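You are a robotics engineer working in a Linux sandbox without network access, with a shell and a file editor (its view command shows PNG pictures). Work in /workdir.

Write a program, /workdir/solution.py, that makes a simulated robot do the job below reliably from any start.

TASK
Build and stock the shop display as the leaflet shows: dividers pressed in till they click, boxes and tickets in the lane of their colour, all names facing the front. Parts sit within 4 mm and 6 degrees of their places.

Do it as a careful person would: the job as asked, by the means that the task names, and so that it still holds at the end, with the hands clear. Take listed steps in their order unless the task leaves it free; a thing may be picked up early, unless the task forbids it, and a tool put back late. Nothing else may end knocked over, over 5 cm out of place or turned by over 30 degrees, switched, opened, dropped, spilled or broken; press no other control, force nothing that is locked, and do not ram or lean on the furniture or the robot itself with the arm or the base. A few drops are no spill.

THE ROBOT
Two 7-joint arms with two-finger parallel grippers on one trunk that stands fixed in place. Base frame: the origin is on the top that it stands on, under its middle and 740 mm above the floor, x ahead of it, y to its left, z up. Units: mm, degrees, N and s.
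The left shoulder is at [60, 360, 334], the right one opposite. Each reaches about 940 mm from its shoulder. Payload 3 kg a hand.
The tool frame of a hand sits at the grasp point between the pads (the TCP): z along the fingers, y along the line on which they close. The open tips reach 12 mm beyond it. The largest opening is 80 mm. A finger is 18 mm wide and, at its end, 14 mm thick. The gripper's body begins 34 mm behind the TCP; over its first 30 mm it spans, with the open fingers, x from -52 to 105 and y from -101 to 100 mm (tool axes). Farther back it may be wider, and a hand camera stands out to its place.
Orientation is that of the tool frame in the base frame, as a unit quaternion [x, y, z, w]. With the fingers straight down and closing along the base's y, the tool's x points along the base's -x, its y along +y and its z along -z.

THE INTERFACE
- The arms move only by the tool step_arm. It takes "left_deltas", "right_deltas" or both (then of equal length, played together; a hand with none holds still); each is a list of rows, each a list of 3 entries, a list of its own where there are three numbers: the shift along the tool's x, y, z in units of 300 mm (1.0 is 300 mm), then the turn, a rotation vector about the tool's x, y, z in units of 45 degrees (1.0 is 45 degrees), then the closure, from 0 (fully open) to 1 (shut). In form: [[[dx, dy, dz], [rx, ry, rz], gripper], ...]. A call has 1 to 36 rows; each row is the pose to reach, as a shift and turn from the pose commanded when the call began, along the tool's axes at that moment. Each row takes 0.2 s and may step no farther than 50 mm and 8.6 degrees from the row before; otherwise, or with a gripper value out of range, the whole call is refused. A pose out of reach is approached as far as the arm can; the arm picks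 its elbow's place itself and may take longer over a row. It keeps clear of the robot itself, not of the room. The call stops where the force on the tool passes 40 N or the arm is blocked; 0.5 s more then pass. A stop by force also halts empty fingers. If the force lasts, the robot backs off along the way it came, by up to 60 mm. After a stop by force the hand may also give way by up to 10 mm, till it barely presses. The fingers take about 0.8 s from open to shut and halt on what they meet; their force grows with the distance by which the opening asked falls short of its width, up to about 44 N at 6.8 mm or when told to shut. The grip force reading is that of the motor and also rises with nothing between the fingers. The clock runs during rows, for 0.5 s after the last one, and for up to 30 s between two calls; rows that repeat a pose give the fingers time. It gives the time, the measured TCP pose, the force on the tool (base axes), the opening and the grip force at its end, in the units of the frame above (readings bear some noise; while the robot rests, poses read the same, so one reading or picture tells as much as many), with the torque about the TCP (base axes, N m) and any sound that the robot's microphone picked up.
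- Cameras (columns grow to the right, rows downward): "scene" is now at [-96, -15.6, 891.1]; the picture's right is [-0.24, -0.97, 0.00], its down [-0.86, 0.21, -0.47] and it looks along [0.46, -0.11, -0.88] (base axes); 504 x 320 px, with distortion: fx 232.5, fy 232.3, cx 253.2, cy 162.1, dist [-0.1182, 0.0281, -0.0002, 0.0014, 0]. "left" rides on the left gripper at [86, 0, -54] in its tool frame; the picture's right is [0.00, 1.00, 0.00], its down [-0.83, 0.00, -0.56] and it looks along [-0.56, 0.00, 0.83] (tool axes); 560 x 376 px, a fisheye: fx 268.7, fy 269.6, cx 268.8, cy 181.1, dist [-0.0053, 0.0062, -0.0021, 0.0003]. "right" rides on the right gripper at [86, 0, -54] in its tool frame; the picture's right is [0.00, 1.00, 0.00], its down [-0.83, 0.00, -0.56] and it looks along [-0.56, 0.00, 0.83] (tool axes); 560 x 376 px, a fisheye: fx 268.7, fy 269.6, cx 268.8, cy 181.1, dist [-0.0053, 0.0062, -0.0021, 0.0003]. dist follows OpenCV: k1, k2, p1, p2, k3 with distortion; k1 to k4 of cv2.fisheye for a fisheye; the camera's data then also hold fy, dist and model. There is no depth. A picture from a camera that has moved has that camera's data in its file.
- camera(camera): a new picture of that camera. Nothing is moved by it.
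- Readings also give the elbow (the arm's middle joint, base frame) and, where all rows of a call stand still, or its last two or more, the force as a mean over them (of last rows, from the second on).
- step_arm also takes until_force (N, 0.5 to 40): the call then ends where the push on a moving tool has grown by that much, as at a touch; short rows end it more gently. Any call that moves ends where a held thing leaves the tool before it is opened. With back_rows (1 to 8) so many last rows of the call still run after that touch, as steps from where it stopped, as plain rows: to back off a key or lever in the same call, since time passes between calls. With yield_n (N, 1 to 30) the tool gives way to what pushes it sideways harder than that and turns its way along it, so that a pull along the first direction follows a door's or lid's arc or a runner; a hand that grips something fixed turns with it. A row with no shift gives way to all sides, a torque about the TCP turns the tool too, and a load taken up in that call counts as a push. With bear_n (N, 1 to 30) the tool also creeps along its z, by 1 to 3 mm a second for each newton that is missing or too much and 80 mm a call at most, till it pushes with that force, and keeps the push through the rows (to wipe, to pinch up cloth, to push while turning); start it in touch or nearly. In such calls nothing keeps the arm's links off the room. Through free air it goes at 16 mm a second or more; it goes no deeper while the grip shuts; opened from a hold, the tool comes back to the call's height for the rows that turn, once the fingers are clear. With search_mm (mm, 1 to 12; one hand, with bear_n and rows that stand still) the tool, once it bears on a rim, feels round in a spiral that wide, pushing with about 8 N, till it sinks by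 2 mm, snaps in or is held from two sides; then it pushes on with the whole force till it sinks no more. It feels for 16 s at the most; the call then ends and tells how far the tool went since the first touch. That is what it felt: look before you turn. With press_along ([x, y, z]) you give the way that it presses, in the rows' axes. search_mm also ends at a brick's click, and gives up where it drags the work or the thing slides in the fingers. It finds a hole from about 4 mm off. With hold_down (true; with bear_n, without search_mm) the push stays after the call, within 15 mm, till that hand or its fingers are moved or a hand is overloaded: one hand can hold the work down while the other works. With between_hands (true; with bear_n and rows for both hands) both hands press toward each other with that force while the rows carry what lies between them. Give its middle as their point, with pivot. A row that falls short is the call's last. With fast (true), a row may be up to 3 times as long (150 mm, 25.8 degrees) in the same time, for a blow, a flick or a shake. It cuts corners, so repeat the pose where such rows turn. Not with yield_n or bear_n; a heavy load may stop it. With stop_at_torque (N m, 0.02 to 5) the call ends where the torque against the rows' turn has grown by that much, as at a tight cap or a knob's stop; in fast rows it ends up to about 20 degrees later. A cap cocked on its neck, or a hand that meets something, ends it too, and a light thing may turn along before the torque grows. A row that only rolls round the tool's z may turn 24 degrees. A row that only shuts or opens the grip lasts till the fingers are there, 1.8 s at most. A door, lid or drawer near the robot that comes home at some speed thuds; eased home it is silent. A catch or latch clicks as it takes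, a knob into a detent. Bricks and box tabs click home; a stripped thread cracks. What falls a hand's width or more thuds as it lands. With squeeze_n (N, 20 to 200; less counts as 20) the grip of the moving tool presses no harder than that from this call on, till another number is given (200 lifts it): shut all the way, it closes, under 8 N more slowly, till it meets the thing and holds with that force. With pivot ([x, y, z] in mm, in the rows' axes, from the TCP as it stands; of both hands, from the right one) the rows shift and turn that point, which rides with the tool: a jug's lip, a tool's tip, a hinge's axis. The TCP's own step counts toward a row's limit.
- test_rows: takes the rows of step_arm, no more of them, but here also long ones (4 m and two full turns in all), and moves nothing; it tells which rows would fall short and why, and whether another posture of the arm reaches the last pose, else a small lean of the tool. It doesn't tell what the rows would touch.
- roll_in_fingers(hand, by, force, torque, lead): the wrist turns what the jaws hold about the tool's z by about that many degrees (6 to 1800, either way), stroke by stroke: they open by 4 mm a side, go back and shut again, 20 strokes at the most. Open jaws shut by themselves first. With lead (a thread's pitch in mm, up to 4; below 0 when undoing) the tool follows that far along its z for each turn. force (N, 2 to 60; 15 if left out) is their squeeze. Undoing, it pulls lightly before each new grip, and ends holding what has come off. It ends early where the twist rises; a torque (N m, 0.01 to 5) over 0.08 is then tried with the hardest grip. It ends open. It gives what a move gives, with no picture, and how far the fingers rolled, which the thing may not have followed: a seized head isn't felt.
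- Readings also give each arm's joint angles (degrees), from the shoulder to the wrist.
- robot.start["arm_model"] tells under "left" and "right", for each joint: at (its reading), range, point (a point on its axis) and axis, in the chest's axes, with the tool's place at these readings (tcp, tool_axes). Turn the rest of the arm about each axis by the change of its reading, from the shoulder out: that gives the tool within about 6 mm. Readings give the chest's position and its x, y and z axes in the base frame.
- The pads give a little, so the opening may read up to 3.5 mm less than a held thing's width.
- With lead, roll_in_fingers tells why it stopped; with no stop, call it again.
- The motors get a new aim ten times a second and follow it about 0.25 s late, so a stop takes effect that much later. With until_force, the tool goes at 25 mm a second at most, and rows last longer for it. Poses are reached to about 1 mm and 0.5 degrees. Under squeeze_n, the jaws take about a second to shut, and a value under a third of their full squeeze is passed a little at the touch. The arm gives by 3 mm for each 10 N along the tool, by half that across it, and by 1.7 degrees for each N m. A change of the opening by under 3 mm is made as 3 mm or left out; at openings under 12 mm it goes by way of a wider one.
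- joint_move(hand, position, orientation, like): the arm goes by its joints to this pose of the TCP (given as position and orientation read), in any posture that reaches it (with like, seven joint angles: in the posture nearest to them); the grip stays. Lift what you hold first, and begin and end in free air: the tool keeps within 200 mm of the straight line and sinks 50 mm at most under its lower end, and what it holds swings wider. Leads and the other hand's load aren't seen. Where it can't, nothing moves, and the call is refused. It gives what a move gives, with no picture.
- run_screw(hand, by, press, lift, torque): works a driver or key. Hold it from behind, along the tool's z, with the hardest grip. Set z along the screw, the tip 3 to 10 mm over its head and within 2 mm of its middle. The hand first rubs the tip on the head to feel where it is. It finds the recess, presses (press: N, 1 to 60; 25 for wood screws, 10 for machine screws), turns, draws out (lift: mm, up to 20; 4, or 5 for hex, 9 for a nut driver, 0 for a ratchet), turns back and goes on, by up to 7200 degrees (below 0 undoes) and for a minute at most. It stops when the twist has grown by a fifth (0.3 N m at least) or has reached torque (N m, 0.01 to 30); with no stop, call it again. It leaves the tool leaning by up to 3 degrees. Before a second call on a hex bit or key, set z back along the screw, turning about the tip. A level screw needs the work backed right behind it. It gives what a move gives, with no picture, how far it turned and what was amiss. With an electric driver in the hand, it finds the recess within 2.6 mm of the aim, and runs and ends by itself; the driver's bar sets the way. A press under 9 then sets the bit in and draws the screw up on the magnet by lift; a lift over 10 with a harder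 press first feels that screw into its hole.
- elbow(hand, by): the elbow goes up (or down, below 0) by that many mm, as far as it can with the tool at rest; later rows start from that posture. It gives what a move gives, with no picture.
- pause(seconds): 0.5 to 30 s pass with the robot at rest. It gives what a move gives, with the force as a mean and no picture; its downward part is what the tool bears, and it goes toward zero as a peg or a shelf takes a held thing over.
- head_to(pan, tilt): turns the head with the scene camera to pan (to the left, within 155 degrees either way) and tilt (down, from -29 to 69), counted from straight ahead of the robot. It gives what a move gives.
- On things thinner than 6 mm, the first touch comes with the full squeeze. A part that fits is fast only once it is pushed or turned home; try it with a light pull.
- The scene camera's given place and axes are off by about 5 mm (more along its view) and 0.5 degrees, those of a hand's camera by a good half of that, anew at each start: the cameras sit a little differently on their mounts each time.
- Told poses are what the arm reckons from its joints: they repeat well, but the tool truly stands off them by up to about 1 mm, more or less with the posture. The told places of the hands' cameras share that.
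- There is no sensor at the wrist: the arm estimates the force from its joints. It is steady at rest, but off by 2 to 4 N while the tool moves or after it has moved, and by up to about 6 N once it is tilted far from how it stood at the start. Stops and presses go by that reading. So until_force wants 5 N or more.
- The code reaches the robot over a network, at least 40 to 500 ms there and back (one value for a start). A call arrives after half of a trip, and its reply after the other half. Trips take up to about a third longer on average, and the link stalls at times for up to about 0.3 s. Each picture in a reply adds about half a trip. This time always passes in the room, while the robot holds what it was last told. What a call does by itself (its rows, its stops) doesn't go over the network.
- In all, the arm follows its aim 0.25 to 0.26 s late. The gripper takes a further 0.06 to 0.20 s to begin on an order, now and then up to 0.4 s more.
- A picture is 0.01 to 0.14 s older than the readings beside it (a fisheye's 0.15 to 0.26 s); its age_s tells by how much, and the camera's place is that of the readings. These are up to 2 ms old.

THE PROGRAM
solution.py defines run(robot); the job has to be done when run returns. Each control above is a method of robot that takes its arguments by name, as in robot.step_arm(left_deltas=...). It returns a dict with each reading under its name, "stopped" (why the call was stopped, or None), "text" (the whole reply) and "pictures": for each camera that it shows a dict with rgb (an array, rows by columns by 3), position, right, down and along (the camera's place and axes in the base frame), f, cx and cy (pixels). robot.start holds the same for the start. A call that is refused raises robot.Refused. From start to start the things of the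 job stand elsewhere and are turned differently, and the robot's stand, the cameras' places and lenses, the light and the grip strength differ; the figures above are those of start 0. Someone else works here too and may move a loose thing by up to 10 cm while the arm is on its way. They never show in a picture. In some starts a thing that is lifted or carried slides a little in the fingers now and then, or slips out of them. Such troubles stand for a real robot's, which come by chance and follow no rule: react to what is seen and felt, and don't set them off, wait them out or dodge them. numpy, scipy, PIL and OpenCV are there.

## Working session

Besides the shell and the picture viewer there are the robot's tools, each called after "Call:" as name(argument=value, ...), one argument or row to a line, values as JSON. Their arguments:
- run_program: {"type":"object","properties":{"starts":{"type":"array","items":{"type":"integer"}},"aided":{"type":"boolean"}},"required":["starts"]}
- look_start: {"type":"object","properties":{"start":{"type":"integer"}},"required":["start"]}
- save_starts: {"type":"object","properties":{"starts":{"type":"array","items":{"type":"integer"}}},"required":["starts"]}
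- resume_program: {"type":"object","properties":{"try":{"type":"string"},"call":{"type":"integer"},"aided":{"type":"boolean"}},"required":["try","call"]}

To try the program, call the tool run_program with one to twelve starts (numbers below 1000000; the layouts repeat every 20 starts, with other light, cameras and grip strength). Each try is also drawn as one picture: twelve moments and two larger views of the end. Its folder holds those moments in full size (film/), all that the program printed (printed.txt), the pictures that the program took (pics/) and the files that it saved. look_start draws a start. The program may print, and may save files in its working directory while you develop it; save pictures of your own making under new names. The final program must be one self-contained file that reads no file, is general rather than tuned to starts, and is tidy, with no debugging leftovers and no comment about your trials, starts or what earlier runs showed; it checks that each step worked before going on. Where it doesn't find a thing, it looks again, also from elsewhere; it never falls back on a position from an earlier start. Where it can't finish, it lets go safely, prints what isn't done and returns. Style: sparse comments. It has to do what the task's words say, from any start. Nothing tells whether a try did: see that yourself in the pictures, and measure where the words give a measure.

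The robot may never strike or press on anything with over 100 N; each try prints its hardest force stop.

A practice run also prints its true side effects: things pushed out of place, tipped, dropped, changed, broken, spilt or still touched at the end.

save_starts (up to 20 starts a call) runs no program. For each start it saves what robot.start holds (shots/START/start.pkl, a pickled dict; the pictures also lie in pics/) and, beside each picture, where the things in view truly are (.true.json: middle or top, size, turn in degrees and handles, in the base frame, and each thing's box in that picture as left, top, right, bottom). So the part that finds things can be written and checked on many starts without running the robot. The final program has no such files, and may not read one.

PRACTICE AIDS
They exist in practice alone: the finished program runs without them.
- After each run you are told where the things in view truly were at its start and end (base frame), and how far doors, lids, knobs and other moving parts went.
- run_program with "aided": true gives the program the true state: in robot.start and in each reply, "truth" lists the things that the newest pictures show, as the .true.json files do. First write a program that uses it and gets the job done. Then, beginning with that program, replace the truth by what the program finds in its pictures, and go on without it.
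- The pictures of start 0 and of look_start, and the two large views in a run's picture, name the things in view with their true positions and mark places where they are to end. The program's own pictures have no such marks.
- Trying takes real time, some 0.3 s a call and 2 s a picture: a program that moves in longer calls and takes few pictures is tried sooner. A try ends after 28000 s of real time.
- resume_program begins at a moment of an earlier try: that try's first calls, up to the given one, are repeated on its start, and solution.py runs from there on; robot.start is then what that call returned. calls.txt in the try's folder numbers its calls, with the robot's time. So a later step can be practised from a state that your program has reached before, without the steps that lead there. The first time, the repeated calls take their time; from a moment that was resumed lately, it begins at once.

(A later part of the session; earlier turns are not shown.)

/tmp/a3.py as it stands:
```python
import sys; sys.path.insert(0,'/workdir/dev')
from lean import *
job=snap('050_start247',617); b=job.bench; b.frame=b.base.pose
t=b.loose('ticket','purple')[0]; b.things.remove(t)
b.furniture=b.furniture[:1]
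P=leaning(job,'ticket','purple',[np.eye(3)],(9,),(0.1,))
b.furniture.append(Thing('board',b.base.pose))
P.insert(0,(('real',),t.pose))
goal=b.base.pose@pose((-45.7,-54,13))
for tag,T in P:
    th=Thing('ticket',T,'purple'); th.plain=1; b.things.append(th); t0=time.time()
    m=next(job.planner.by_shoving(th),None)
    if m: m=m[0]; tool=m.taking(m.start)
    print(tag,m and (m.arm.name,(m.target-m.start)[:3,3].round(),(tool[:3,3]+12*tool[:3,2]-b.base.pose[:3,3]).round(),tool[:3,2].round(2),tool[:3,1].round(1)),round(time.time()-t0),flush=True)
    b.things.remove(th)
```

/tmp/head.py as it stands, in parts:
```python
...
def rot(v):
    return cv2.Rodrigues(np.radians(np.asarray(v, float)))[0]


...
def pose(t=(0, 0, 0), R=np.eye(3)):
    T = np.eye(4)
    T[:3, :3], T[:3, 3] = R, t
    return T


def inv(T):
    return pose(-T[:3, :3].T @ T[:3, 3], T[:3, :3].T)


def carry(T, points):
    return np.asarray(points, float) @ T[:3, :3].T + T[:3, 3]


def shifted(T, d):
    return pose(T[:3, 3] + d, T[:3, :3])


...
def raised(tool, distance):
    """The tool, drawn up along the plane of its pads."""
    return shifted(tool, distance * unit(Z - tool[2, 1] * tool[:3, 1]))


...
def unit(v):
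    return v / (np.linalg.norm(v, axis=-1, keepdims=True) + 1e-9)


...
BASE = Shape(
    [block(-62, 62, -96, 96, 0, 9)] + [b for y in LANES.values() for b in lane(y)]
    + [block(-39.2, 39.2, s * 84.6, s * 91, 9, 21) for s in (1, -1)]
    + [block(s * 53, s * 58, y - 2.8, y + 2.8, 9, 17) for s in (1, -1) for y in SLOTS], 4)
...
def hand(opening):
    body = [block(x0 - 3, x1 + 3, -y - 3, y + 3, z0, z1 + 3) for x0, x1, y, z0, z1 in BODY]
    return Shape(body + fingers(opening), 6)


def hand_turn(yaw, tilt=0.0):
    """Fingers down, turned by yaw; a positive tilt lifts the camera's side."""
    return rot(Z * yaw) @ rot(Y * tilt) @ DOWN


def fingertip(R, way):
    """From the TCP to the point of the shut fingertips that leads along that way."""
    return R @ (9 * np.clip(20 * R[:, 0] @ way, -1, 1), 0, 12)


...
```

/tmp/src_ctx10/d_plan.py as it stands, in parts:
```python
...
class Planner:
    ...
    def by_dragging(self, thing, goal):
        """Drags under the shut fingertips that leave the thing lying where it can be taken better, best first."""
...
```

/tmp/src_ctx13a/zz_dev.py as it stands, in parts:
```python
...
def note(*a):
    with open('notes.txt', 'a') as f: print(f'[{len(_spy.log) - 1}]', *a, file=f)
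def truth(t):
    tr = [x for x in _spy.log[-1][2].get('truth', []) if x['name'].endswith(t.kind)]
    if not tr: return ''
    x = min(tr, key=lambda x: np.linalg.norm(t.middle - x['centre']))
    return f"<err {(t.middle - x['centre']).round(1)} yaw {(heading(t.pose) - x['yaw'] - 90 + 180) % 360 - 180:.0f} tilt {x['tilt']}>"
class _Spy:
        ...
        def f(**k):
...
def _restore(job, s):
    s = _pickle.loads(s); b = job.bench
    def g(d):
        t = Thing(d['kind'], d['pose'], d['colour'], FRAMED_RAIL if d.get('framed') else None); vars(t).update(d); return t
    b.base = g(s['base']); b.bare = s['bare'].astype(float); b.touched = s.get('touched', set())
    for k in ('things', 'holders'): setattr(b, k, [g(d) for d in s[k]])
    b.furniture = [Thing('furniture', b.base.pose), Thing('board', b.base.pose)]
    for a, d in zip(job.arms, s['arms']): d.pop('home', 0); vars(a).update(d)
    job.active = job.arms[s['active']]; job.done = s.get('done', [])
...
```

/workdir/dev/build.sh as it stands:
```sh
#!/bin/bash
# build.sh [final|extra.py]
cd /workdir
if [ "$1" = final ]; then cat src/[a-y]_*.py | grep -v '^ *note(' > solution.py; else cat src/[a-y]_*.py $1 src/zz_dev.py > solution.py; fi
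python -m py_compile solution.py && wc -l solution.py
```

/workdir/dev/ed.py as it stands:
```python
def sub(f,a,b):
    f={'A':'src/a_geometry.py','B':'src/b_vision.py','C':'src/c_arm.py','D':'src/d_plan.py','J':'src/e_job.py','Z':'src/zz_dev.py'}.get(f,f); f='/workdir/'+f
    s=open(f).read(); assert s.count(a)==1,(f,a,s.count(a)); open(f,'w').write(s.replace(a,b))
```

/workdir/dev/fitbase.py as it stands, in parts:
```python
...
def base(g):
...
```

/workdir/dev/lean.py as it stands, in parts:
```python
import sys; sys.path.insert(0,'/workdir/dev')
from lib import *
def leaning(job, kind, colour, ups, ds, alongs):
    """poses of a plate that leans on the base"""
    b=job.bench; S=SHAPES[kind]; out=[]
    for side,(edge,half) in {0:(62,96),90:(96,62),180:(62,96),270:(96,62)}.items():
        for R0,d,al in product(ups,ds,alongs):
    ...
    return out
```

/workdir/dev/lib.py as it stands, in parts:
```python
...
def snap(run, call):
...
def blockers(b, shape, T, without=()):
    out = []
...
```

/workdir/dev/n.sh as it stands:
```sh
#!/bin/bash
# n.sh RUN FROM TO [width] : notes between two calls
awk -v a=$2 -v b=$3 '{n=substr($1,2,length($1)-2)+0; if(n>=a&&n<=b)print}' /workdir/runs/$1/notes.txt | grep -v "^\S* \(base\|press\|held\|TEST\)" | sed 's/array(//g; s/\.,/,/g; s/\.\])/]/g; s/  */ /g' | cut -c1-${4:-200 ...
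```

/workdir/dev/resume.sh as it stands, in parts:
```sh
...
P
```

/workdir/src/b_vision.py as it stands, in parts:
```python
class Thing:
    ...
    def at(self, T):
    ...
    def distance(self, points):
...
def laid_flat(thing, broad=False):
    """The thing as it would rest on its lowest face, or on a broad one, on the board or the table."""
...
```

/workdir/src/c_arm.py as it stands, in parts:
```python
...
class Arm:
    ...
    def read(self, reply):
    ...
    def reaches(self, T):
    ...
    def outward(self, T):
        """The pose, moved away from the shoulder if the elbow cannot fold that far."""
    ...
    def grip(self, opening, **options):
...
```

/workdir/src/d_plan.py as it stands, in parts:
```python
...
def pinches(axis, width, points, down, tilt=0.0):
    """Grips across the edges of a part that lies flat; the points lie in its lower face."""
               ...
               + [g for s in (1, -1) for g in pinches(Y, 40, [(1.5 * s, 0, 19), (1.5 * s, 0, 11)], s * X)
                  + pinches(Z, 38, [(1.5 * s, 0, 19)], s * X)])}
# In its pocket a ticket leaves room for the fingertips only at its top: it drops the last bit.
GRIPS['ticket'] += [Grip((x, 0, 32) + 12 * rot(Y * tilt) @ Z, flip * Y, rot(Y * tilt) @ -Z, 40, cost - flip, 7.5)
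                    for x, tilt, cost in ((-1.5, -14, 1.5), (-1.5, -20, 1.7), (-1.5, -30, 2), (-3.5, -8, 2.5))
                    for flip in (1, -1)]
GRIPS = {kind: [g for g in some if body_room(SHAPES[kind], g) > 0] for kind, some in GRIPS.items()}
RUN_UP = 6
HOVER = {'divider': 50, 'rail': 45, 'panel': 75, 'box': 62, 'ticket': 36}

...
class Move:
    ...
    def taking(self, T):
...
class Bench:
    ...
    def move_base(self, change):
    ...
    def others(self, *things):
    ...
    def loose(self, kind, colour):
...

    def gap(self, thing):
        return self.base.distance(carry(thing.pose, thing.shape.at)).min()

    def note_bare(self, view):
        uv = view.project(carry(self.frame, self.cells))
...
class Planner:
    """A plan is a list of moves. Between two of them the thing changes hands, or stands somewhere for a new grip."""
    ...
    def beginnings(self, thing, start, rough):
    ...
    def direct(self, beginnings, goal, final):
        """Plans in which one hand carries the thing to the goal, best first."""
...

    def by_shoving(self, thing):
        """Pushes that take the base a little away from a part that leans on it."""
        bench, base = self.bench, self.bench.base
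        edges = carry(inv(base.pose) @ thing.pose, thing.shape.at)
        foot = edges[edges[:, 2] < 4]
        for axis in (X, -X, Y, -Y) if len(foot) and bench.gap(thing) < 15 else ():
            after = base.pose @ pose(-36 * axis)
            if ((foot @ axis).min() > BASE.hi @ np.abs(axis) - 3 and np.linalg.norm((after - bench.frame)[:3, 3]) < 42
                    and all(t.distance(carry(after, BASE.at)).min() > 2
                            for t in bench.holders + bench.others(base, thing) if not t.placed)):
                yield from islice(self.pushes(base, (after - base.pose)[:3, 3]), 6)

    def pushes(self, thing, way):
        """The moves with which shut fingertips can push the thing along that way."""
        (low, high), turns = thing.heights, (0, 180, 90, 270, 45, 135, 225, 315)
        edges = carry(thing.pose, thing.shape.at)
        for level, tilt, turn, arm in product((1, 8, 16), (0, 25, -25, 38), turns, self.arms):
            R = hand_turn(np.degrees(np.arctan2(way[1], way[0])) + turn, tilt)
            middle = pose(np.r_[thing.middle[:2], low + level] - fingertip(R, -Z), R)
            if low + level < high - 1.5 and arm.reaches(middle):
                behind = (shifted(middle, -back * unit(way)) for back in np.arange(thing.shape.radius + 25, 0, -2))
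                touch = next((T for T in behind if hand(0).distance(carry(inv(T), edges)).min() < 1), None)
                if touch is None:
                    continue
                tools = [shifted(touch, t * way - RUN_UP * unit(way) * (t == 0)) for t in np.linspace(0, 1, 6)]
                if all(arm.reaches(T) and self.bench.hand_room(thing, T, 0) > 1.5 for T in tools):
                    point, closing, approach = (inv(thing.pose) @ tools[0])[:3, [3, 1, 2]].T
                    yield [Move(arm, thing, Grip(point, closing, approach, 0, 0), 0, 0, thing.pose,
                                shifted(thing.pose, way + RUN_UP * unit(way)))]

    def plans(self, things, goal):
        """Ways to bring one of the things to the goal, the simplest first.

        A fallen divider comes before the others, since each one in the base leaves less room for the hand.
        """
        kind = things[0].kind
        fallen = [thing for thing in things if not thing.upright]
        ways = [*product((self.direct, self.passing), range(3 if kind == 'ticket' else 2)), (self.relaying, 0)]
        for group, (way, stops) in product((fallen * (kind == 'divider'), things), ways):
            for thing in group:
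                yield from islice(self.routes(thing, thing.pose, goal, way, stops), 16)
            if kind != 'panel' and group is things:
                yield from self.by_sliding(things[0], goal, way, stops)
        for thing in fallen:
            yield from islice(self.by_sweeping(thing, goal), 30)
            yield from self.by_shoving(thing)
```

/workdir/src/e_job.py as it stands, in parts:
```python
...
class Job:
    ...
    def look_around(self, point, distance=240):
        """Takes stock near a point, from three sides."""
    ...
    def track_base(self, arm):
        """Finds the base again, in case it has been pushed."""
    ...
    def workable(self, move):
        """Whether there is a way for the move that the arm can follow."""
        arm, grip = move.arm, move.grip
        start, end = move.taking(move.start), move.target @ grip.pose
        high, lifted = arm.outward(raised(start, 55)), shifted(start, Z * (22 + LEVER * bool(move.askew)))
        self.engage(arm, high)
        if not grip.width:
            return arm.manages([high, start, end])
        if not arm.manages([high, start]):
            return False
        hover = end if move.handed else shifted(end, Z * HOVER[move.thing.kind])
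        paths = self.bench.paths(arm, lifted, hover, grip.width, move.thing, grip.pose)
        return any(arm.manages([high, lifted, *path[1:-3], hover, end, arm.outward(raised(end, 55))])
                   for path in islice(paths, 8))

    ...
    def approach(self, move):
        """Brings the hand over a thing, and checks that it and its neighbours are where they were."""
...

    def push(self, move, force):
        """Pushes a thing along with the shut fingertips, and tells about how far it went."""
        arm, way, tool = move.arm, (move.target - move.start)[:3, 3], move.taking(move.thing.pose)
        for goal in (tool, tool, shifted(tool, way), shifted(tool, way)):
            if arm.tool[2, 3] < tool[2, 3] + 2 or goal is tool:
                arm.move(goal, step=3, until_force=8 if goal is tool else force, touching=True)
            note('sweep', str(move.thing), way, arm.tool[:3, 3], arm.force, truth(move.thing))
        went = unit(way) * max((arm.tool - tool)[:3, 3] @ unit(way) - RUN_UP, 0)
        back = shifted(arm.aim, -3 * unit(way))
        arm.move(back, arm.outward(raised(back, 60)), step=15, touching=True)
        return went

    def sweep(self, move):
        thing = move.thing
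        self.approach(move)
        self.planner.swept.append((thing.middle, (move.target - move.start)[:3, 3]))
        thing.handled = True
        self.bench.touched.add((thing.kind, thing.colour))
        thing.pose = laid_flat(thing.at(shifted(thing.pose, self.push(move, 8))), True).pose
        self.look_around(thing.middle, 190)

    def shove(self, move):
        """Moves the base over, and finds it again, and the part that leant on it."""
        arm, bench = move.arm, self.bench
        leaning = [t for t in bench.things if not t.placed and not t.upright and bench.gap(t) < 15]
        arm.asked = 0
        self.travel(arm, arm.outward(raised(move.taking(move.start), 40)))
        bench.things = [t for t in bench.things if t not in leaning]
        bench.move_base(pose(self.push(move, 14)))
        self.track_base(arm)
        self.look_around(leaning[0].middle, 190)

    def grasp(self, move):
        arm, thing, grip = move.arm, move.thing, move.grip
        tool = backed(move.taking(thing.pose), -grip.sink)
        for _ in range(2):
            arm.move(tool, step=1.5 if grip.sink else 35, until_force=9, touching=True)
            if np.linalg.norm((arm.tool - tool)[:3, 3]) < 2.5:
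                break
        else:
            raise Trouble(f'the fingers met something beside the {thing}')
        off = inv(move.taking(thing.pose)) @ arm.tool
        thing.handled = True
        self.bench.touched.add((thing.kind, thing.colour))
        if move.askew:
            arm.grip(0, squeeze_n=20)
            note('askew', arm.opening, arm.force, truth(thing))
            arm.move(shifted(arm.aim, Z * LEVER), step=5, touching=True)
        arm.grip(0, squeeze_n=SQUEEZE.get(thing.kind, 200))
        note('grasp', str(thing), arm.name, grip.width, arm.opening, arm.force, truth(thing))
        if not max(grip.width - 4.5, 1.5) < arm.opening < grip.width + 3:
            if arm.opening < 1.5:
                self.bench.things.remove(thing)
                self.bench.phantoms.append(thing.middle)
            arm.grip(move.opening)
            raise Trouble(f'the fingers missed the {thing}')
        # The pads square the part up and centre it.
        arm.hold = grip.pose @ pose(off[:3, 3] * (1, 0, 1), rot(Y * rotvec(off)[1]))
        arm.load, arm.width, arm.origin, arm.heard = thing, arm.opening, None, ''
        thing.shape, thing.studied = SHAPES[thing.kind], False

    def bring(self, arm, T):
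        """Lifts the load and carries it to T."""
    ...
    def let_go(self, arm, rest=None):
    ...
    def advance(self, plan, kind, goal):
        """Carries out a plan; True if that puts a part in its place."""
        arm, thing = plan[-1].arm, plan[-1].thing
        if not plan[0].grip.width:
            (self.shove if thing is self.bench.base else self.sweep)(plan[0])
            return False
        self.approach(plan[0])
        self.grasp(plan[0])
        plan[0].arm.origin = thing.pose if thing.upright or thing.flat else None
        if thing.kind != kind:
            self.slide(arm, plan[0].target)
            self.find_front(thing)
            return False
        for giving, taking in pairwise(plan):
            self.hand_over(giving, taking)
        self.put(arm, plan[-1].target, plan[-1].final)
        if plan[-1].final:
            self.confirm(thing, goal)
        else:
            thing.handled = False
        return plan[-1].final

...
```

```bash
cd /workdir && sed -i "s/    b.furniture = \[Thing('furniture', b.base.pose), Thing('board', b.base.pose)\]/    b.frame = s.get('frame', b.base.pose); b.furniture = [Thing('furniture', b.frame), Thing('board', b.frame)]/" src/zz_dev.py && grep -n "touched" src/zz_dev.py | cut -c1-220
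cat > /tmp/a4.py <<'P'
import sys; sys.path.insert(0,'/workdir/dev')
from lean import *
job=snap('050_start247',617); b=job.bench
t=b.loose('ticket','purple')[0]; base=b.base
edges = carry(inv(base.pose) @ t.pose, t.shape.at); foot=edges[edges[:,2]<4]; print(b.gap(t), foot.min(0), foot.max(0))
for way in (Y*-36,Y*36,X*36,X*-36):
  print(way)
  edges=carry(base.pose,BASE.at)
  for tilt,turn,arm in product((25,-25,38),(0,180),job.arms):
    R = hand_turn(np.degrees(np.arctan2(way[1], way[0])) + turn, tilt)
    middle = pose(np.r_[base.middle[:2], 10] - fingertip(R, -Z), R)
    behind = (shifted(middle, -back * unit(way)) for back in np.arange(base.shape.radius + 25, 0, -2))
    touch = next((T for T in behind if hand(0).distance(carry(inv(T), edges)).min() < 1), None)
    if R[:,2]@way>0 and arm.reaches(touch): print(tilt,turn,arm.name,arm.reaches(middle),(touch[:3,3]-base.pose[:3,3]).round(),blockers(b,hand(0),touch,[base]))
P
python /tmp/a4.py
```

```text
42:    return _pickle.dumps(dict(base=f(b.base), things=[f(t) for t in b.things], holders=[f(t) for t in b.holders], fixed=[f(t) for t in b.fixed], furniture=[f(t) for t in b.furniture], bare=b.bare.astype(np.float16), t
48:    b.base = g(s['base']); b.bare = s['bare'].astype(float); b.touched = s.get('touched', set())
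-2.2965895785735597 [-30.74  96.95  -0.06] [  9.31 101.77   3.92]
[ -0. -36.  -0.]
25 180 right True [  0. 109.  16.] ['board:2', 'teal box:-6', 'teal box:-11', 'purple ticket:-2']
-25 0 left True [  0. 109.  16.] ['board:2', 'teal box:-1', 'teal box:-1', 'divider:-1', 'purple ticket:-2']
38 180 right True [  0. 106.  16.] ['board:2', 'teal box:2', 'teal box:-11', 'purple ticket:-3']
[ 0. 36.  0.]
[36.  0.  0.]
25 180 left True [-75.  -0.  16.] ['board:2', 'orange box:-7']
38 180 left True [-72.  -0.  16.] ['board:2']
[-36.  -0.  -0.]
25 180 left True [75. -0. 16.] ['board:2', 'orange box:-9', 'panel:-2']
25 180 right True [75. -0. 16.] ['board:2', 'orange box:-9', 'panel:-2']
-25 0 left True [75. -0. 16.] ['board:2', 'panel:-2']
-25 0 right True [75. -0. 16.] ['board:2', 'panel:-2']
38 180 left True [72. -0. 16.] ['board:2', 'orange box:-11', 'panel:-2']
38 180 right True [72. -0. 16.] ['board:2', 'orange box:-11', 'panel:-2']
```

```bash
cd /workdir && cat > /tmp/e7.py <<'P'
import sys,re; sys.path.insert(0,'/workdir/dev')
from ed import sub
s=open('/workdir/src/d_plan.py').read()
a=s.index('    def by_shoving'); b=s.index('    def pushes')
s=s[:a]+'''    def by_dragging(self, thing):
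        """Moves that draw the base, by a divider or the panel, a little away from a part that leans on it."""
        bench, base, moves = self.bench, self.bench.base, []
        edges = carry(inv(base.pose) @ thing.pose, thing.shape.at)
        foot = edges[edges[:, 2] < 4]
        for axis in (X, -X, Y, -Y) if len(foot) and BASE.distance(edges).min() < 15 else ():
            after = base.pose @ pose(-38 * axis)
            if ((foot @ axis).min() > BASE.hi @ np.abs(axis) - 3 and np.linalg.norm((after - bench.frame)[:3, 3]) < 42
                    and all(t.distance(carry(after, BASE.at)).min() > 2
                            for t in bench.holders + bench.others(base, thing) if not t.placed)):
                moves += [replace(move, target=after @ inv(base.pose) @ part.pose)
                          for part in bench.things if part.placed and part.kind in ('divider', 'panel')
                          for move in self.beginnings(part, part.pose, False)]
        return ([move] for move in sorted(moves, key=lambda move: move.cost + abs(move.thing.middle - base.middle)[1] / 20))

'''+s[b:]
s=s.replace('self.by_shoving(thing)','self.by_dragging(thing)')
s=s.replace('''    def gap(self, thing):
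        return self.base.distance(carry(thing.pose, thing.shape.at)).min()

''','').replace('RUN_UP = 6\n','').replace('RUN_UP','6')
open('/workdir/src/d_plan.py','w').write(s)
s=open('/workdir/src/e_job.py').read()
a=s.index('    def push(self, move, force)'); b=s.index('    def grasp(')
s=s[:a]+'''    def sweep(self, move):
        arm, thing = move.arm, move.thing
        way, tool = (move.target - move.start)[:3, 3], move.taking(thing.pose)
        self.planner.swept.append((thing.middle, way))
        thing.handled = True
        self.bench.touched.add((thing.kind, thing.colour))
        for goal in (tool, tool, shifted(tool, way), shifted(tool, way)):
            if arm.tool[2, 3] < tool[2, 3] + 2 or goal is tool:
                arm.move(goal, step=3, until_force=8, touching=True)
            note('sweep', str(thing), way, arm.tool[:3, 3], arm.force, truth(thing))
        back = shifted(arm.aim, -3 * unit(way))
        thing.pose = laid_flat(thing.at(shifted(thing.pose, (back - tool)[:3, 3] * (1, 1, 0))), True).pose
        arm.move(back, arm.outward(raised(back, 60)), step=15, touching=True)
        self.look_around(thing.middle, 190)

    def drag(self, move):
        """Draws the base along by the part in the hand, and looks for what has leant on it."""
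        arm, bench, way = move.arm, self.bench, (move.target - move.start)[:3, 3]
        start = arm.tool
        arm.move(shifted(arm.aim, way), until_force=15, touching=True)
        change = pose((arm.tool - start)[:3, 3] * (1, 1, 0))
        note('drag', change[:3, 3], arm.force)
        self.let_go(arm, move.start)
        bench.things = [t for t in bench.things if t.upright or t.distance(bench.base.middle) > 140]
        bench.move_base(change)
        self.track_base(arm)
        self.look_around(bench.base.middle - 4 * way, 190)

'''+s[b:]
open('/workdir/src/e_job.py','w').write(s)
sub('J','''        if not plan[0].grip.width:
            (self.shove if thing is self.bench.base else self.sweep)(plan[0])
            return False
        self.approach(plan[0])
        self.grasp(plan[0])
''','''        self.approach(plan[0])
        if not plan[0].grip.width:
            self.sweep(plan[0])
            return False
        self.grasp(plan[0])
        if thing.placed:
            self.drag(plan[0])
            return False
''')
sub('J','''        if not grip.width:
            return arm.manages''','''        if move.thing.placed or not grip.width:
            return arm.manages''')
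sub('D','''                  + pinches(Z, 38, [(1.5 * s, 0, 19)], s * X)])}''','''                  + pinches(Z, 38, [(1.5 * s, 0, 19)], s * X)]
               + [g for s, tilt in product((1, -1), (18, -18, 32, -32))
                  for g in pinches(Y, 40, [(1.5 * s, 0, z) for z in (19, 10, 28)], s * X, tilt)
                  + pinches(Z, 38, [(1.5 * s, y, 19) for y in (0, -10, 10)], s * X, tilt)])}''')
sub('Z',"dict(base=f(b.base),","dict(frame=b.frame, base=f(b.base),")
P
python /tmp/e7.py; sed -i 's/by_shoving/by_dragging/; s/tool\[:3,2\].round(2),tool\[:3,1\].round(1))/tool[:3,2].round(2),len(job.planner.beginnings(th,T,True)))/' /tmp/a3.py;  timeout 570 python /tmp/a3.py | sed 's/array//g; s/np.float64//g'; dev/resume.sh 050_start247 606
```

```text
('real',) ('right', ([  0., -38.,  -0.]), ([ 42., -10., 142.]), ([-0.,  0., -1.]), 0) 3
(0, 9, 0.1, (30.0)) ('right', ([-38.,  -0.,   0.]), ([ 42., -10., 142.]), ([-0.,  0., -1.]), 4) 4
(90, 9, 0.1, (34.5)) ('right', ([  0., -38.,  -0.]), ([ 42., -10., 142.]), ([-0.,  0., -1.]), 0) 3
(180, 9, 0.1, (30.0)) ('right', ([38.,  0., -0.]), ([ 42., -10., 142.]), ([-0.,  0., -1.]), 4) 3
(270, 9, 0.1, (34.5)) ('right', ([-0., 38.,  0.]), ([ 42., -10., 142.]), ([-0.,  0., -1.]), 0) 2
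tag ('around', 583, array([253.86679125,  90.74081965,   9.08722296])) call 583
```

Call:
resume_program(
  try="050_start247",
  call=583,
  aided=true,
)

```text
start 247: the program ran to its end; ended at 1486 s after 162 calls; force stops 0; side effects: none; picture: runs/051_start247/film.png
truly, at the start (base frame, mm): front rail middle [340.0, -410.0, 26.0], turned -90.0 degrees; back panel middle [410.0, -410.0, 85.0], turned -90.0 degrees; teal floss box middle [288.0, 200.0, 45.0], turned -84.0 degrees; teal floss box middle [388.0, 30.0, 45.0], turned -100.0 degrees; teal price ticket middle [203.0, 120.0, 28.0], turned -90.0 degrees; orange plaster box middle [288.0, 115.0, 45.0], turned -20.0 degrees; orange plaster box middle [394.0, 216.0, 45.0], turned -131.0 degrees; orange price ticket middle [203.0, 40.0, 28.0], turned -90.0 degrees; purple cotton bud box middle [288.0, 30.0, 45.0], turned -98.0 degrees; purple cotton bud box middle [388.0, 115.0, 45.0], turned -76.0 degrees; purple price ticket middle [203.0, 200.0, 28.0], turned -90.0 degrees; lane divider middle [233.0, -325.0, 42.0], turned -90.0 degrees; lane divider middle [233.0, -381.0, 42.0], turned -90.0 degrees; lane divider middle [233.0, -437.0, 42.0], turned -90.0 degrees; lane divider middle [233.0, -493.0, 42.0], turned -90.0 degrees; display leaflet middle [566.0, 143.0, 133.0], turned -88.0 degrees
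truly, at the end (base frame, mm): front rail middle [257.0, -140.0, 35.0], turned -90.0 degrees; back panel middle [346.0, -139.0, 94.0], turned -90.0 degrees; teal floss box middle [324.0, -86.0, 90.0], turned -90.0 degrees; teal floss box middle [281.0, -86.0, 66.0], turned -90.0 degrees; teal price ticket middle [257.0, -85.0, 41.0], turned -90.0 degrees; orange plaster box middle [281.0, -139.0, 66.0], turned -90.0 degrees; orange plaster box middle [323.0, -140.0, 90.0], turned -90.0 degrees; orange price ticket middle [257.0, -140.0, 41.0], turned -90.0 degrees; purple cotton bud box middle [281.0, -195.0, 66.0], turned -90.0 degrees; purple cotton bud box middle [324.0, -194.0, 90.0], turned -90.0 degrees; purple price ticket middle [257.0, -194.0, 41.0], turned -90.0 degrees; lane divider middle [303.0, -59.0, 51.0], turned -90.0 degrees; lane divider middle [303.0, -113.0, 51.0], turned -90.0 degrees; lane divider middle [303.0, -167.0, 51.0], turned -90.0 degrees; lane divider middle [303.0, -221.0, 51.0], turned -90.0 degrees; display base middle [303.0, -140.0, 34.0], turned -90.0 degrees
Trouble with the purple ticket: the purple ticket is not where it was.
The display is built and stocked.
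```

```bash
cd /workdir && dev/n.sh 051_start247 0 200 250
```

```text
[10] stock [('purple ticket', [262, -8, 10], 124, 0.95, 0.72)]
[10] STEP ('ticket', 'purple', (-45.7, -54.0, 13)) 1
[20] front purple ticket 0.7173837014848029 0.7765254143917077 0.9754107241718722 [0.19 0.17 0. ] <err [ 0.4 -0.5 -0.2] yaw -0 tilt 90>
[21] plan [('purple ticket', 'left', [-14.0, 40.0, 24.0], 0, [374.0, 19.0, 11.0])] 142
[24] pick purple ticket left [-14.09 40.46 23.84] 0.0 [-15. -22. -66.] moved [-0.04 0.37 -0.24] [0.13 0.1 0.16] 0.72 106 <err [ 0.4 -0.1 -0.5] yaw -0 tilt 90>
[26] sweep purple ticket [102.51 42.57 -0.05] [224.9 -26. 24.6] [-2. 0.8 -1.4] <err [ 0.4 -0.1 -0.5] yaw -0 tilt 90>
[27] sweep purple ticket [102.51 42.57 -0.05] [224.9 -26. 24.7] [-2. 0.9 -1.4] <err [ 0.4 -0.1 -0.5] yaw -0 tilt 90>
[29] sweep purple ticket [102.51 42.57 -0.05] [327.7 17.1 24.6] [-3.6 -0.1 -1. ] <err [ 5.4 77.9 -30.5] yaw 124 tilt 0>
[30] sweep purple ticket [102.51 42.57 -0.05] [327.6 17. 24.5] [-3.3 0. -1.3] <err [ 5.4 77.9 -30.5] yaw 124 tilt 0>
[40] stock [('purple ticket', [361, 34, 11], 124, 0.95, 0.78)]
[40] STEP ('ticket', 'purple', (-45.7, -54.0, 13)) 2
[49] plan [('purple ticket', 'right', [-12.0, 0.0, 11.0], 40, [383.0, 38.0, 255.0]), ('purple ticket', 'left', [-5.0, 0.0, 44.0], 40, [258.0, -193.0, 29.0])] 22
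[52] pick purple ticket right [-12.5 0. 11. ] 0.0 [ -0. 0. 124.] moved [-2.37 0.4 0.07] [ 0.01 -0.03 2.77] 0.19 106 <err [ 13.7 -12.3 -0.4] yaw -10 tilt 90>
[62] TROUBLE the purple ticket is not where it was
[78] stock [('purple ticket', [346, 46, 10], 137, 0.98, 0.73)]
[78] STEP ('ticket', 'purple', (-45.7, -54.0, 13)) 3
[89] front purple ticket 0.7332507773328174 0.7650277899946304 0.9768201436440169 [-0.03 0.01 -0.16] <err [ 0.6 -0.8 -0.4] yaw -0 tilt 90>
[98] plan [('purple ticket', 'right', [-12.0, 0.0, 11.0], 40, [383.0, 38.0, 255.0]), ('purple ticket', 'left', [-5.0, 0.0, 44.0], 40, [258.0, -193.0, 29.0])] 20
[101] pick purple ticket right [-12.5 0. 11. ] 0.0 [ 0. 0. 137.] moved [0.57 1.13 0.09] [ 0.01 0.01 -0.02] 0.92 106 <err [ 1.2 0.3 -0.3] yaw -0 tilt 90>
[104] grasp purple ticket right 40 39.2 [-0.6 0.7 4.4] <err [ 0.2 -0.7 -0.3] yaw -0 tilt 90>
[112] pass purple ticket left [-5.17 0. 43.88] [ 0.14 -0.18 0.17] [ 1.66 -0.72 0.12] 0.94 80 <err [-0.1 -0.7 -0.3] yaw 0 tilt 49> <err [-0.2 -0.5 -0.5] yaw 0 tilt 49>
[115] grasp purple ticket left 40 39.5 [-2.2 3.1 1.4] <err [-0.1 -0.7 -0.3] yaw 0 tilt 49>
[122] hold purple ticket ([-0.7, -0.5, 1.3], [-0.0, 1.0, -0.0], 0.94, 45) ([-0.7, -0.5, 1.3], [-0.0, 1.0, -0.0], 0.94, 45)
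[126] lower ticket False 0.6 [-1.1 -0.4 0.3] 
[136] pocket purple left (0, 0, 0) <err [ 0.9 -0.8 -0.3] yaw 0 tilt 4>
[148] inspect
[148] confirm purple box [ 0.62 -2.7 0.18] [-0.03 -0.03 0.27] 0.8 155 <err [ 0.8 -1. -0. ] yaw 0 tilt 0>
[148] confirm orange box [ 0.74 -0.47 0.12] [-0.07 0.03 0.09] 0.66 190 <err [ 0.8 -0.7 -0.1] yaw 0 tilt 0>
[148] confirm teal box [ 0.18 -1.95 0.06] [ 0.03 0.04 -0.16] 0.84 210 <err [ 0.2 -1.2 -0.1] yaw -0 tilt 0>
[148] confirm purple box [ 1.14 -1.11 0.79] [ 0.08 0.04 -0.56] 0.83 168 <err [ 1.6 -0.4 0.1] yaw -1 tilt 0>
[148] confirm orange box [-0.27 -1.09 0.39] [ 0.03 -0.38 -0.45] 0.64 181 <err [ 1.1 -0.3 -0.3] yaw -0 tilt 0>
[148] confirm teal box [ 0.23 -1.71 0.77] [-0.12 -0.07 0.04] 0.86 230 <err [ 0.6 -1. 0.1] yaw 0 tilt 0>
[148] confirm panel [ 0.82 -1.03 0.08] [0.01 1.27 0.04] 0.84 214 <err [ 0.9 -1.3 -0. ] yaw 0 tilt 1>
[152] pocket orange left (0, 0, 0) <err [ 0.8 -0.8 -0.3] yaw 0 tilt 4>
[155] pocket teal left (0, 1, 0) <err [ 0.8 -1.8 -0.3] yaw 0 tilt 4>
[158] pocket purple left (0, 0, 0) <err [ 0.9 -0.8 -0.3] yaw 0 tilt 4>
```

```bash
cd /workdir && sed -n 52,97p src/zz_dev.py | cut -c1-200; cat > /tmp/leanx.py <<'P'

_c0 = Job.complete
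_SIDE, _ALONG = 90, 5
def _c(self, stage):
    if stage[0][0] == 'ticket' and not hasattr(self, 'x'):
        self.x = 1
        t = self.bench.loose('ticket', 'purple')[0]
        edge = 96 if _SIDE % 180 else 62
        for y, z in ((10, 2), (12, 6), (14, 12), (16, 20), (19, 30), (24, 40)):
            T = self.bench.base.pose @ pose(R=rot(Z * _SIDE)) @ pose((edge + y, _ALONG, z), rot(-Y * 28))
            plans = [p for p in self.planner.direct(self.planner.beginnings(t, t.pose, True), T, False)]
            plan = next((p for p in plans if self.workable(p[0])), None)
            note('LEAN', y, z, len(plans), bool(plan))
            if plan: break
        m = plan[0]
        self.approach(m); self.grasp(m); self.bring(m.arm, shifted(T, 40 * Z)); m.arm.move(T @ m.arm.hold); self.let_go(m.arm)
        self.bench.things.remove(t)
        self.look_around(T[:3, 3])
    return _c0(self, stage)
Job.complete = _c
P
EXTRA=/tmp/leanx.py dev/resume.sh 050_start247 474
```

```text
    job.active = job.arms[s['active']]; job.done = s.get('done', [])
_install, _ready, _next, _play, _bring = Job.complete, Job.get_ready, Job.next_plan, Arm.play, Job.bring
_DROPS = globals().get('_DROPS', {})
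_drop = dict(left=None, n=0, rng=None, picks=None)
def _inst(job, stage):
    k = STAGES.index(stage)
    if _RESUME and k > _RESUME[2] or k > globals().get('_LAST', 99): raise SystemExit
    try: _install(job, stage)
    except Trouble as t: note('GAVE UP', k, t); raise
def _snap(job, tag):
    _snaps.append((tag, len(_spy.log) - 1 + (_RESUME[3] if _RESUME else 0), _dump(job))); _pickle.dump(_snaps, open('snaps.pkl', 'wb'))
_find, _around = Job.find, Job.look_around
def _fnd(job, *a):
    _snap(job, len(_spy.log) - 1); return _find(job, *a)
def _arnd(job, point, *a):
    _snap(job, ('around', len(_spy.log) - 1, point)); return _around(job, point, *a)
def _nxt(job, things, goal):
    t0 = __import__('time').time(); plan = _next(job, things, goal)
    note('plan', [(str(m.thing), m.arm.name, m.grip.pose[:3, 3].round().tolist(), m.grip.width, m.target[:3, 3].round().tolist()) for m in plan], round(__import__('time').time() - t0))
    return plan
def _rdy(job):
    if _RESUME:
        _restore(job, __import__('zlib').decompress(__import__('base64').b64decode(_RESUME[1])))
        if _RESUME[4] is not None: job.look_around(np.array(_RESUME[4]))
    else: _ready(job)
def _brng(job, arm, T):
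    if _drop['rng'] is None:
        _drop['rng'] = rng = np.random.default_rng(int(100 * sum(_spy.start['left_position']) + _spy.start['time']))
        _drop['picks'] = {k: rng.choice(n[0], n[1], replace=False) if isinstance(n, tuple) else rng.integers(n, size=1) for k, n in _DROPS.items()}
    k = arm.load.kind
    if k in _drop['picks']:
        if 0 in _drop['picks'][k]: _drop['left'] = _drop['rng'].uniform(*globals().get('_SPAN', (50, 260)))
        _drop['picks'][k] -= 1
    try: _bring(job, arm, T)
    finally: _drop['left'] = None
def _ply(arm, path, **o):
    if _drop['left'] is not None and arm.load:
        p = arm.aim[:3, 3]
        for i, T in enumerate(path):
            _drop['left'] -= np.linalg.norm(T[:3, 3] - p); p = T[:3, 3]
            if _drop['left'] < 0:
                _drop['left'] = None; _play(arm, path[:i + 1], touching=True); a = arm.asked
                arm.asked = arm.width + 12; _play(arm, [arm.aim] * 4, touching=True); arm.asked = a; _play(arm, [arm.aim] * 2, touching=True)
                note('DROPPED', str(arm.load), arm.tool[:3, 3]); raise Trouble('the held thing left the tool')
    return _play(arm, path, **o)
Job.complete, Job.get_ready, Job.find, Job.look_around, Job.next_plan, Job.bring, Arm.play = _inst, _rdy, _fnd, _arnd, _nxt, _brng, _ply
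tag 460 call 460
```

Call:
resume_program(
  try="050_start247",
  call=460,
  aided=true,
)

```text
start 247: the program ran to its end; ended at 1231 s after 171 calls; force stops 0; side effects: none; picture: runs/052_start247/film.png
truly, at the start (base frame, mm): front rail middle [340.0, -410.0, 26.0], turned -90.0 degrees; back panel middle [410.0, -410.0, 85.0], turned -90.0 degrees; teal floss box middle [288.0, 200.0, 45.0], turned -84.0 degrees; teal floss box middle [388.0, 30.0, 45.0], turned -100.0 degrees; teal price ticket middle [203.0, 120.0, 28.0], turned -90.0 degrees; orange plaster box middle [288.0, 115.0, 45.0], turned -20.0 degrees; orange plaster box middle [394.0, 216.0, 45.0], turned -131.0 degrees; orange price ticket middle [203.0, 40.0, 28.0], turned -90.0 degrees; purple cotton bud box middle [288.0, 30.0, 45.0], turned -98.0 degrees; purple cotton bud box middle [388.0, 115.0, 45.0], turned -76.0 degrees; purple price ticket middle [203.0, 200.0, 28.0], turned -90.0 degrees; lane divider middle [233.0, -325.0, 42.0], turned -90.0 degrees; lane divider middle [233.0, -381.0, 42.0], turned -90.0 degrees; lane divider middle [233.0, -437.0, 42.0], turned -90.0 degrees; lane divider middle [233.0, -493.0, 42.0], turned -90.0 degrees; display leaflet middle [566.0, 143.0, 133.0], turned -88.0 degrees
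truly, at the end (base frame, mm): front rail middle [257.0, -140.0, 35.0], turned -90.0 degrees; back panel middle [346.0, -139.0, 94.0], turned -90.0 degrees; teal floss box middle [324.0, -86.0, 90.0], turned -90.0 degrees; teal floss box middle [281.0, -86.0, 66.0], turned -90.0 degrees; teal price ticket middle [257.0, -86.0, 41.0], turned -90.0 degrees; orange plaster box middle [281.0, -139.0, 66.0], turned -90.0 degrees; orange plaster box middle [323.0, -140.0, 90.0], turned -90.0 degrees; orange price ticket middle [257.0, -140.0, 41.0], turned -90.0 degrees; purple cotton bud box middle [281.0, -195.0, 66.0], turned -90.0 degrees; purple cotton bud box middle [324.0, -194.0, 90.0], turned -90.0 degrees; purple price ticket middle [257.0, -195.0, 41.0], turned -90.0 degrees; lane divider middle [303.0, -59.0, 51.0], turned -90.0 degrees; lane divider middle [303.0, -113.0, 51.0], turned -90.0 degrees; lane divider middle [303.0, -167.0, 51.0], turned -90.0 degrees; lane divider middle [303.0, -221.0, 51.0], turned -90.0 degrees; display base middle [303.0, -140.0, 34.0], turned -90.0 degrees
Trouble with the purple ticket: stopped in row 17 (left hand): the held thing left the tool.
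The display is built and stocked.
```

```bash
cd /workdir && dev/n.sh 052_start247 0 140 220
```

```text
[0] LEAN 10 2 0 False
[0] LEAN 12 6 0 False
[0] LEAN 14 12 0 False
[0] LEAN 16 20 0 False
[0] LEAN 19 30 0 False
[7] LEAN 24 40 4 True
[10] pick purple ticket right [ 0. 0. 34.] -0.0 [-0. 52. 0.] moved [ 0.82 1.76 -0. ] [-0.01 -0. -0.08] 0.85 38 <err [ 0.9 0.6 -0.2] yaw -0 tilt 0>
[13] grasp purple ticket right 40 39.5 [ 1.2 -2.5 1.1] <err [ 0.9 0.6 -0.2] yaw 0 tilt 0>
[33] stock [('purple ticket', [300, -37, 21], 91, 0.77, 0.25)]
[33] STEP ('ticket', 'purple', (-45.7, -54.0, 13)) 1
[43] front purple ticket 0.2490684667792926 0.26379039926696635 0.8191320517271399 [-1.1 1.62 -0.52] <err [ 1.1 -1.9 2.5] yaw 0 tilt 52>
[55] plan [('purple ticket', 'left', [15.0, 0.0, 6.0], 40, [386.0, -133.0, 256.0]), ('purple ticket', 'right', [-4.0, 0.0, 44.0], 40, [203.0, 39.0, 9.0])] 27
[58] pick purple ticket left [14.6 0. 5.77] -0.0 [-17. -17. -89.] moved [-0.29 1.85 -1.41] [ 0.84 0.07 -0.32] 0.78 104 <err [ 0.8 -0.1 1.1] yaw -0 tilt 52>
[61] grasp purple ticket left 40 38.9 [0.4 1. 3.4] <err [-0.2 -0.1 1.1] yaw -0 tilt 52>
[64] STOP stopped in row 17 (left hand): the held thing left the tool; the commanded pose is now the measured one
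[64] TROUBLE stopped in row 17 (left hand): the held thing left the tool
[78] stock [('purple ticket', [ 433, -191, 11], 123, 0.94, 0.68)]
[78] STEP ('ticket', 'purple', (-45.7, -54.0, 13)) 2
[88] front purple ticket 0.6792959218087755 0.7622065586530977 0.9442621779159055 [-0.03 0.11 0.08] <err [ 1.3 0.9 -0.5] yaw -0 tilt 90>
[99] plan [('purple ticket', 'right', [-15.0, 0.0, 14.0], 40, [390.0, 29.0, 158.0]), ('purple ticket', 'left', [-6.0, 0.0, 43.0], 40, [258.0, -193.0, 29.0])] 23
[102] pick purple ticket right [-14.6 0. 14.23] 0.0 [ 19. -10. 122.] moved [-0.38 0.07 -0.07] [-0.2 -0.1 -0.24] 0.91 106 <err [ 0.9 1. -0.5] yaw -1 tilt 90>
[105] grasp purple ticket right 40 39.2 [-0.6 -0.1 3.3] <err [-0.1 1. -0.5] yaw -1 tilt 90>
[113] pass purple ticket left [-5.6 0. 43.28] [ 0.27 -0.59 -0.97] [-4.44 0.05 -0.19] 0.86 70 <err [0.7 0.7 1.4] yaw 0 tilt 68> <err [0.4 1.3 2.3] yaw 0 tilt 68>
[116] grasp purple ticket left 40 39.2 [-2. -0.4 -2.2] <err [0.7 0.7 1.4] yaw 0 tilt 68>
[123] hold purple ticket ([1.1, 0.0, -0.4], [-0.0, -0.0, -0.0], 0.79, 24) ([1.1, 0.0, -0.4], [-0.0, -0.0, -0.0], 0.79, 24)
[127] lower ticket False 0.1 [-1.1 -0.2 -1.7] 
```

```bash
cd /workdir && cat > /tmp/dragx.py <<'P'

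_p0 = Planner.plans
def _p(self, things, goal):
    if not hasattr(self, 'x'):
        self.x = 1
        return self.by_dragging(things[0])
    return _p0(self, things, goal)
Planner.plans = _p
P
EXTRA=/tmp/dragx.py dev/resume.sh 052_start247 34
```

```text
tag 33 call 493
```

Call:
resume_program(
  try="052_start247",
  call=493,
  aided=true,
)

```text
start 247: the program ran to its end; ended at 1657 s after 306 calls; force stops 0; side effects: none; picture: runs/053_start247/film.png
truly, at the start (base frame, mm): front rail middle [340.0, -410.0, 26.0], turned -90.0 degrees; back panel middle [410.0, -410.0, 85.0], turned -90.0 degrees; teal floss box middle [288.0, 200.0, 45.0], turned -84.0 degrees; teal floss box middle [388.0, 30.0, 45.0], turned -100.0 degrees; teal price ticket middle [203.0, 120.0, 28.0], turned -90.0 degrees; orange plaster box middle [288.0, 115.0, 45.0], turned -20.0 degrees; orange plaster box middle [394.0, 216.0, 45.0], turned -131.0 degrees; orange price ticket middle [203.0, 40.0, 28.0], turned -90.0 degrees; purple cotton bud box middle [288.0, 30.0, 45.0], turned -98.0 degrees; purple cotton bud box middle [388.0, 115.0, 45.0], turned -76.0 degrees; purple price ticket middle [203.0, 200.0, 28.0], turned -90.0 degrees; lane divider middle [233.0, -325.0, 42.0], turned -90.0 degrees; lane divider middle [233.0, -381.0, 42.0], turned -90.0 degrees; lane divider middle [233.0, -437.0, 42.0], turned -90.0 degrees; lane divider middle [233.0, -493.0, 42.0], turned -90.0 degrees; display leaflet middle [566.0, 143.0, 133.0], turned -88.0 degrees
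truly, at the end (base frame, mm): front rail middle [258.0, -140.0, 35.0], turned -90.0 degrees; back panel middle [346.0, -140.0, 94.0], turned -90.0 degrees; teal floss box middle [325.0, -86.0, 90.0], turned -90.0 degrees; teal floss box middle [281.0, -86.0, 66.0], turned -90.0 degrees; teal price ticket middle [257.0, -85.0, 41.0], turned -90.0 degrees; orange plaster box middle [282.0, -139.0, 66.0], turned -90.0 degrees; orange plaster box middle [324.0, -140.0, 90.0], turned -90.0 degrees; orange price ticket middle [257.0, -140.0, 41.0], turned -90.0 degrees; purple cotton bud box middle [281.0, -195.0, 66.0], turned -90.0 degrees; purple cotton bud box middle [325.0, -193.0, 90.0], turned -90.0 degrees; purple price ticket middle [257.0, -194.0, 41.0], turned -90.0 degrees; lane divider middle [304.0, -59.0, 51.0], turned -90.0 degrees; lane divider middle [303.0, -113.0, 51.0], turned -90.0 degrees; lane divider middle [303.0, -167.0, 51.0], turned -90.0 degrees; lane divider middle [303.0, -221.0, 51.0], turned -90.0 degrees; display base middle [303.0, -140.0, 34.0], turned -90.0 degrees
Trouble with the purple ticket: stopped in row 2 (right hand): the held thing left the tool.
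The display is built and stocked.
```

```bash
cd /workdir && dev/n.sh 053_start247 0 260 200 | grep -v "lower\|hold\|confirm"
```

```text
[0] STEP ('ticket', 'purple', (-45.7, -54.0, 13)) 1
[10] front purple ticket 0.2490684667792926 0.26577477643420405 0.8474609235119348 [-1.22 1.44 -0.43] <err [ 1.3 -1.8 2.2] yaw 0 tilt 52>
[16] plan [('panel', 'right', [0.0, -10.0, 145.0], 4, [346.0, -177.0, 18.0])] 11
[19] pick panel right [ 0. -10. 145.] 0.0 [ 0. -0. 90.] moved [0.99 0.08 0.01] [0.03 1.09 0.01] 0.91 100 <err [ 1.1 -0.2 -0.1] yaw 0 tilt 1>
[22] grasp panel right 4 3.9 [-1.2 1.2 0.9] <err [ 1.1 0.8 -0.1] yaw 0 tilt 1>
[23] drag [ 0.7 -9.5 0. ] [-0.4 -0.5 1.3]
[34] track [-0.77 10.39 0.01] [-0. 0. -0.06] 0.8443288697692785 273.36178027675317
[48] stock [('purple ticket', [299, -36, 21], 90, 0.77, 0.26)]
[48] STEP ('ticket', 'purple', (-45.7, -54.0, 13)) 2
[58] front purple ticket 0.2566742964111191 0.258863313350193 0.8650522625644417 [-0.53 0.24 -0.36] <err [ 1.1 -1.1 -0.1] yaw -0 tilt 53>
[64] plan [('panel', 'right', [0.0, -10.0, 145.0], 4, [346.0, -176.0, 18.0])] 192
[67] pick panel right [ 0. -10. 145.] 0.0 [ 0. -0. 90.] moved [ 1.19 -0.95 0.07] [0.03 1.52 0.15] 0.86 99 <err [ 1.2 0.7 -0. ] yaw 0 tilt 2>
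[70] grasp panel right 4 3.9 [-1.6 1.4 0.4] <err [ 1.2 0.7 -0. ] yaw 0 tilt 2>
[71] drag [ 0.7 -5.5 0. ] [-1.7 2.1 3.9]
[82] track [-0.01 5.15 0. ] [-0. 0. -0.19] 0.8042409728455968 296.71099922856513
[96] stock [('purple ticket', [299, -31, 16], 90, 0.91, 0.09)]
[96] STEP ('ticket', 'purple', (-45.7, -54.0, 13)) 3
[106] front purple ticket 0.09237738819308064 0.12677741690769476 0.9726977453763965 [-4.31 0.57 -0.25] <err [ 0.2 -1.1 1.3] yaw -0 tilt 74>
[126] plan [('purple ticket', 'right', [15.0, 0.0, 10.0], 40, [400.0, -156.0, 267.0]), ('purple ticket', 'left', [0.0, 0.0, 34.0], 40, [203.0, 119.0, 9.0])] 64
[129] pick purple ticket right [15.14 0. 10.21] -0.0 [-39. 39. 84.] moved [0.12 1.34 1.78] [ 1.91 -0.2 -0.33] 0.93 76 <err [0.4 0.3 3.1] yaw -0 tilt 74>
[132] grasp purple ticket right 40 38.9 [-1.7 1.2 3.5] <err [ 0.4 -0.7 3.1] yaw -0 tilt 74>
[133] STOP stopped in row 2 (right hand): the held thing left the tool; the commanded pose is now the measured one
[133] TROUBLE stopped in row 2 (right hand): the held thing left the tool
[149] stock [('purple ticket', [302, -31, 15], 90, 0.95, 0.13)]
[149] STEP ('ticket', 'purple', (-45.7, -54.0, 13)) 4
[159] front purple ticket 0.1264734993316587 0.11820760881151114 0.956333988702248 [2.45 1.2 0.04] <err [ 0.1 -1.4 0.1] yaw 0 tilt 74>
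[178] plan [('purple ticket', 'right', [15.0, 0.0, 10.0], 40, [400.0, -156.0, 267.0]), ('purple ticket', 'left', [0.0, 0.0, 34.0], 40, [203.0, 119.0, 9.0])] 62
[181] pick purple ticket right [15.14 0. 10.21] -0.0 [-38. 38. 84.] moved [0.28 2.22 1.12] [-1.89 0.57 -0.4 ] 0.7 104 <err [0.4 0.9 1.2] yaw -0 tilt 74>
[184] grasp purple ticket right 40 38.9 [-1.7 0.5 5. ] <err [-0.6 0.9 2.2] yaw -0 tilt 74>
[192] pass purple ticket left [ 0. 0. 34.] [-0.33 -0.96 -1.33] [-1.98 -1.18 -0.05] 0.66 68 <err [ 0.1 -0.9 1. ] yaw 0 tilt 78> <err [0.4 0. 2.3] yaw 0 tilt 78>
[195] grasp purple ticket left 40 39.5 [ 0.4 -0.7 -0.8] <err [ 0.1 -0.9 1. ] yaw 0 tilt 78>
[211] STEP ('ticket', 'purple', (-45.7, -54.0, 13)) 5
[224] front purple ticket 0.0 0.9022578030922035 0.9543686064471175 [-0.02 0.02 0.25] <err [ 0.2 -0.6 -0.5] yaw 0 tilt 0>
[233] plan [('purple ticket', 'right', [-5.0, 0.0, 44.0], 40, [203.0, 119.0, 9.0])] 13
[236] pick purple ticket right [-5.17 0. 43.88] 0.0 [ 0. -8. 0.] moved [1.12 1.62 0.13] [-0. 0.03 -0.06] 0.93 62 <err [ 1.3 1. -0.3] yaw 0 tilt 0>
[239] grasp purple ticket right 40 39.2 [0.2 1.1 0.6] <err [ 1.3 -0. -0.3] yaw 0 tilt 0>
[248] STEP ('ticket', 'purple', (-45.7, -54.0, 13)) 6
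[255] plan [('purple ticket', 'left', [-4.0, 0.0, 44.0], 40, [259.0, -193.0, 29.0])] 9
[258] pick purple ticket left [-4.4 0. 43.64] -0.0 [ -22. 0. -179.] moved [ 0.02 -1.05 -0.19] [0. 0.04 0.03] 0.93 62 <err [-0. -0.9 -0.2] yaw 0 tilt 0>
```

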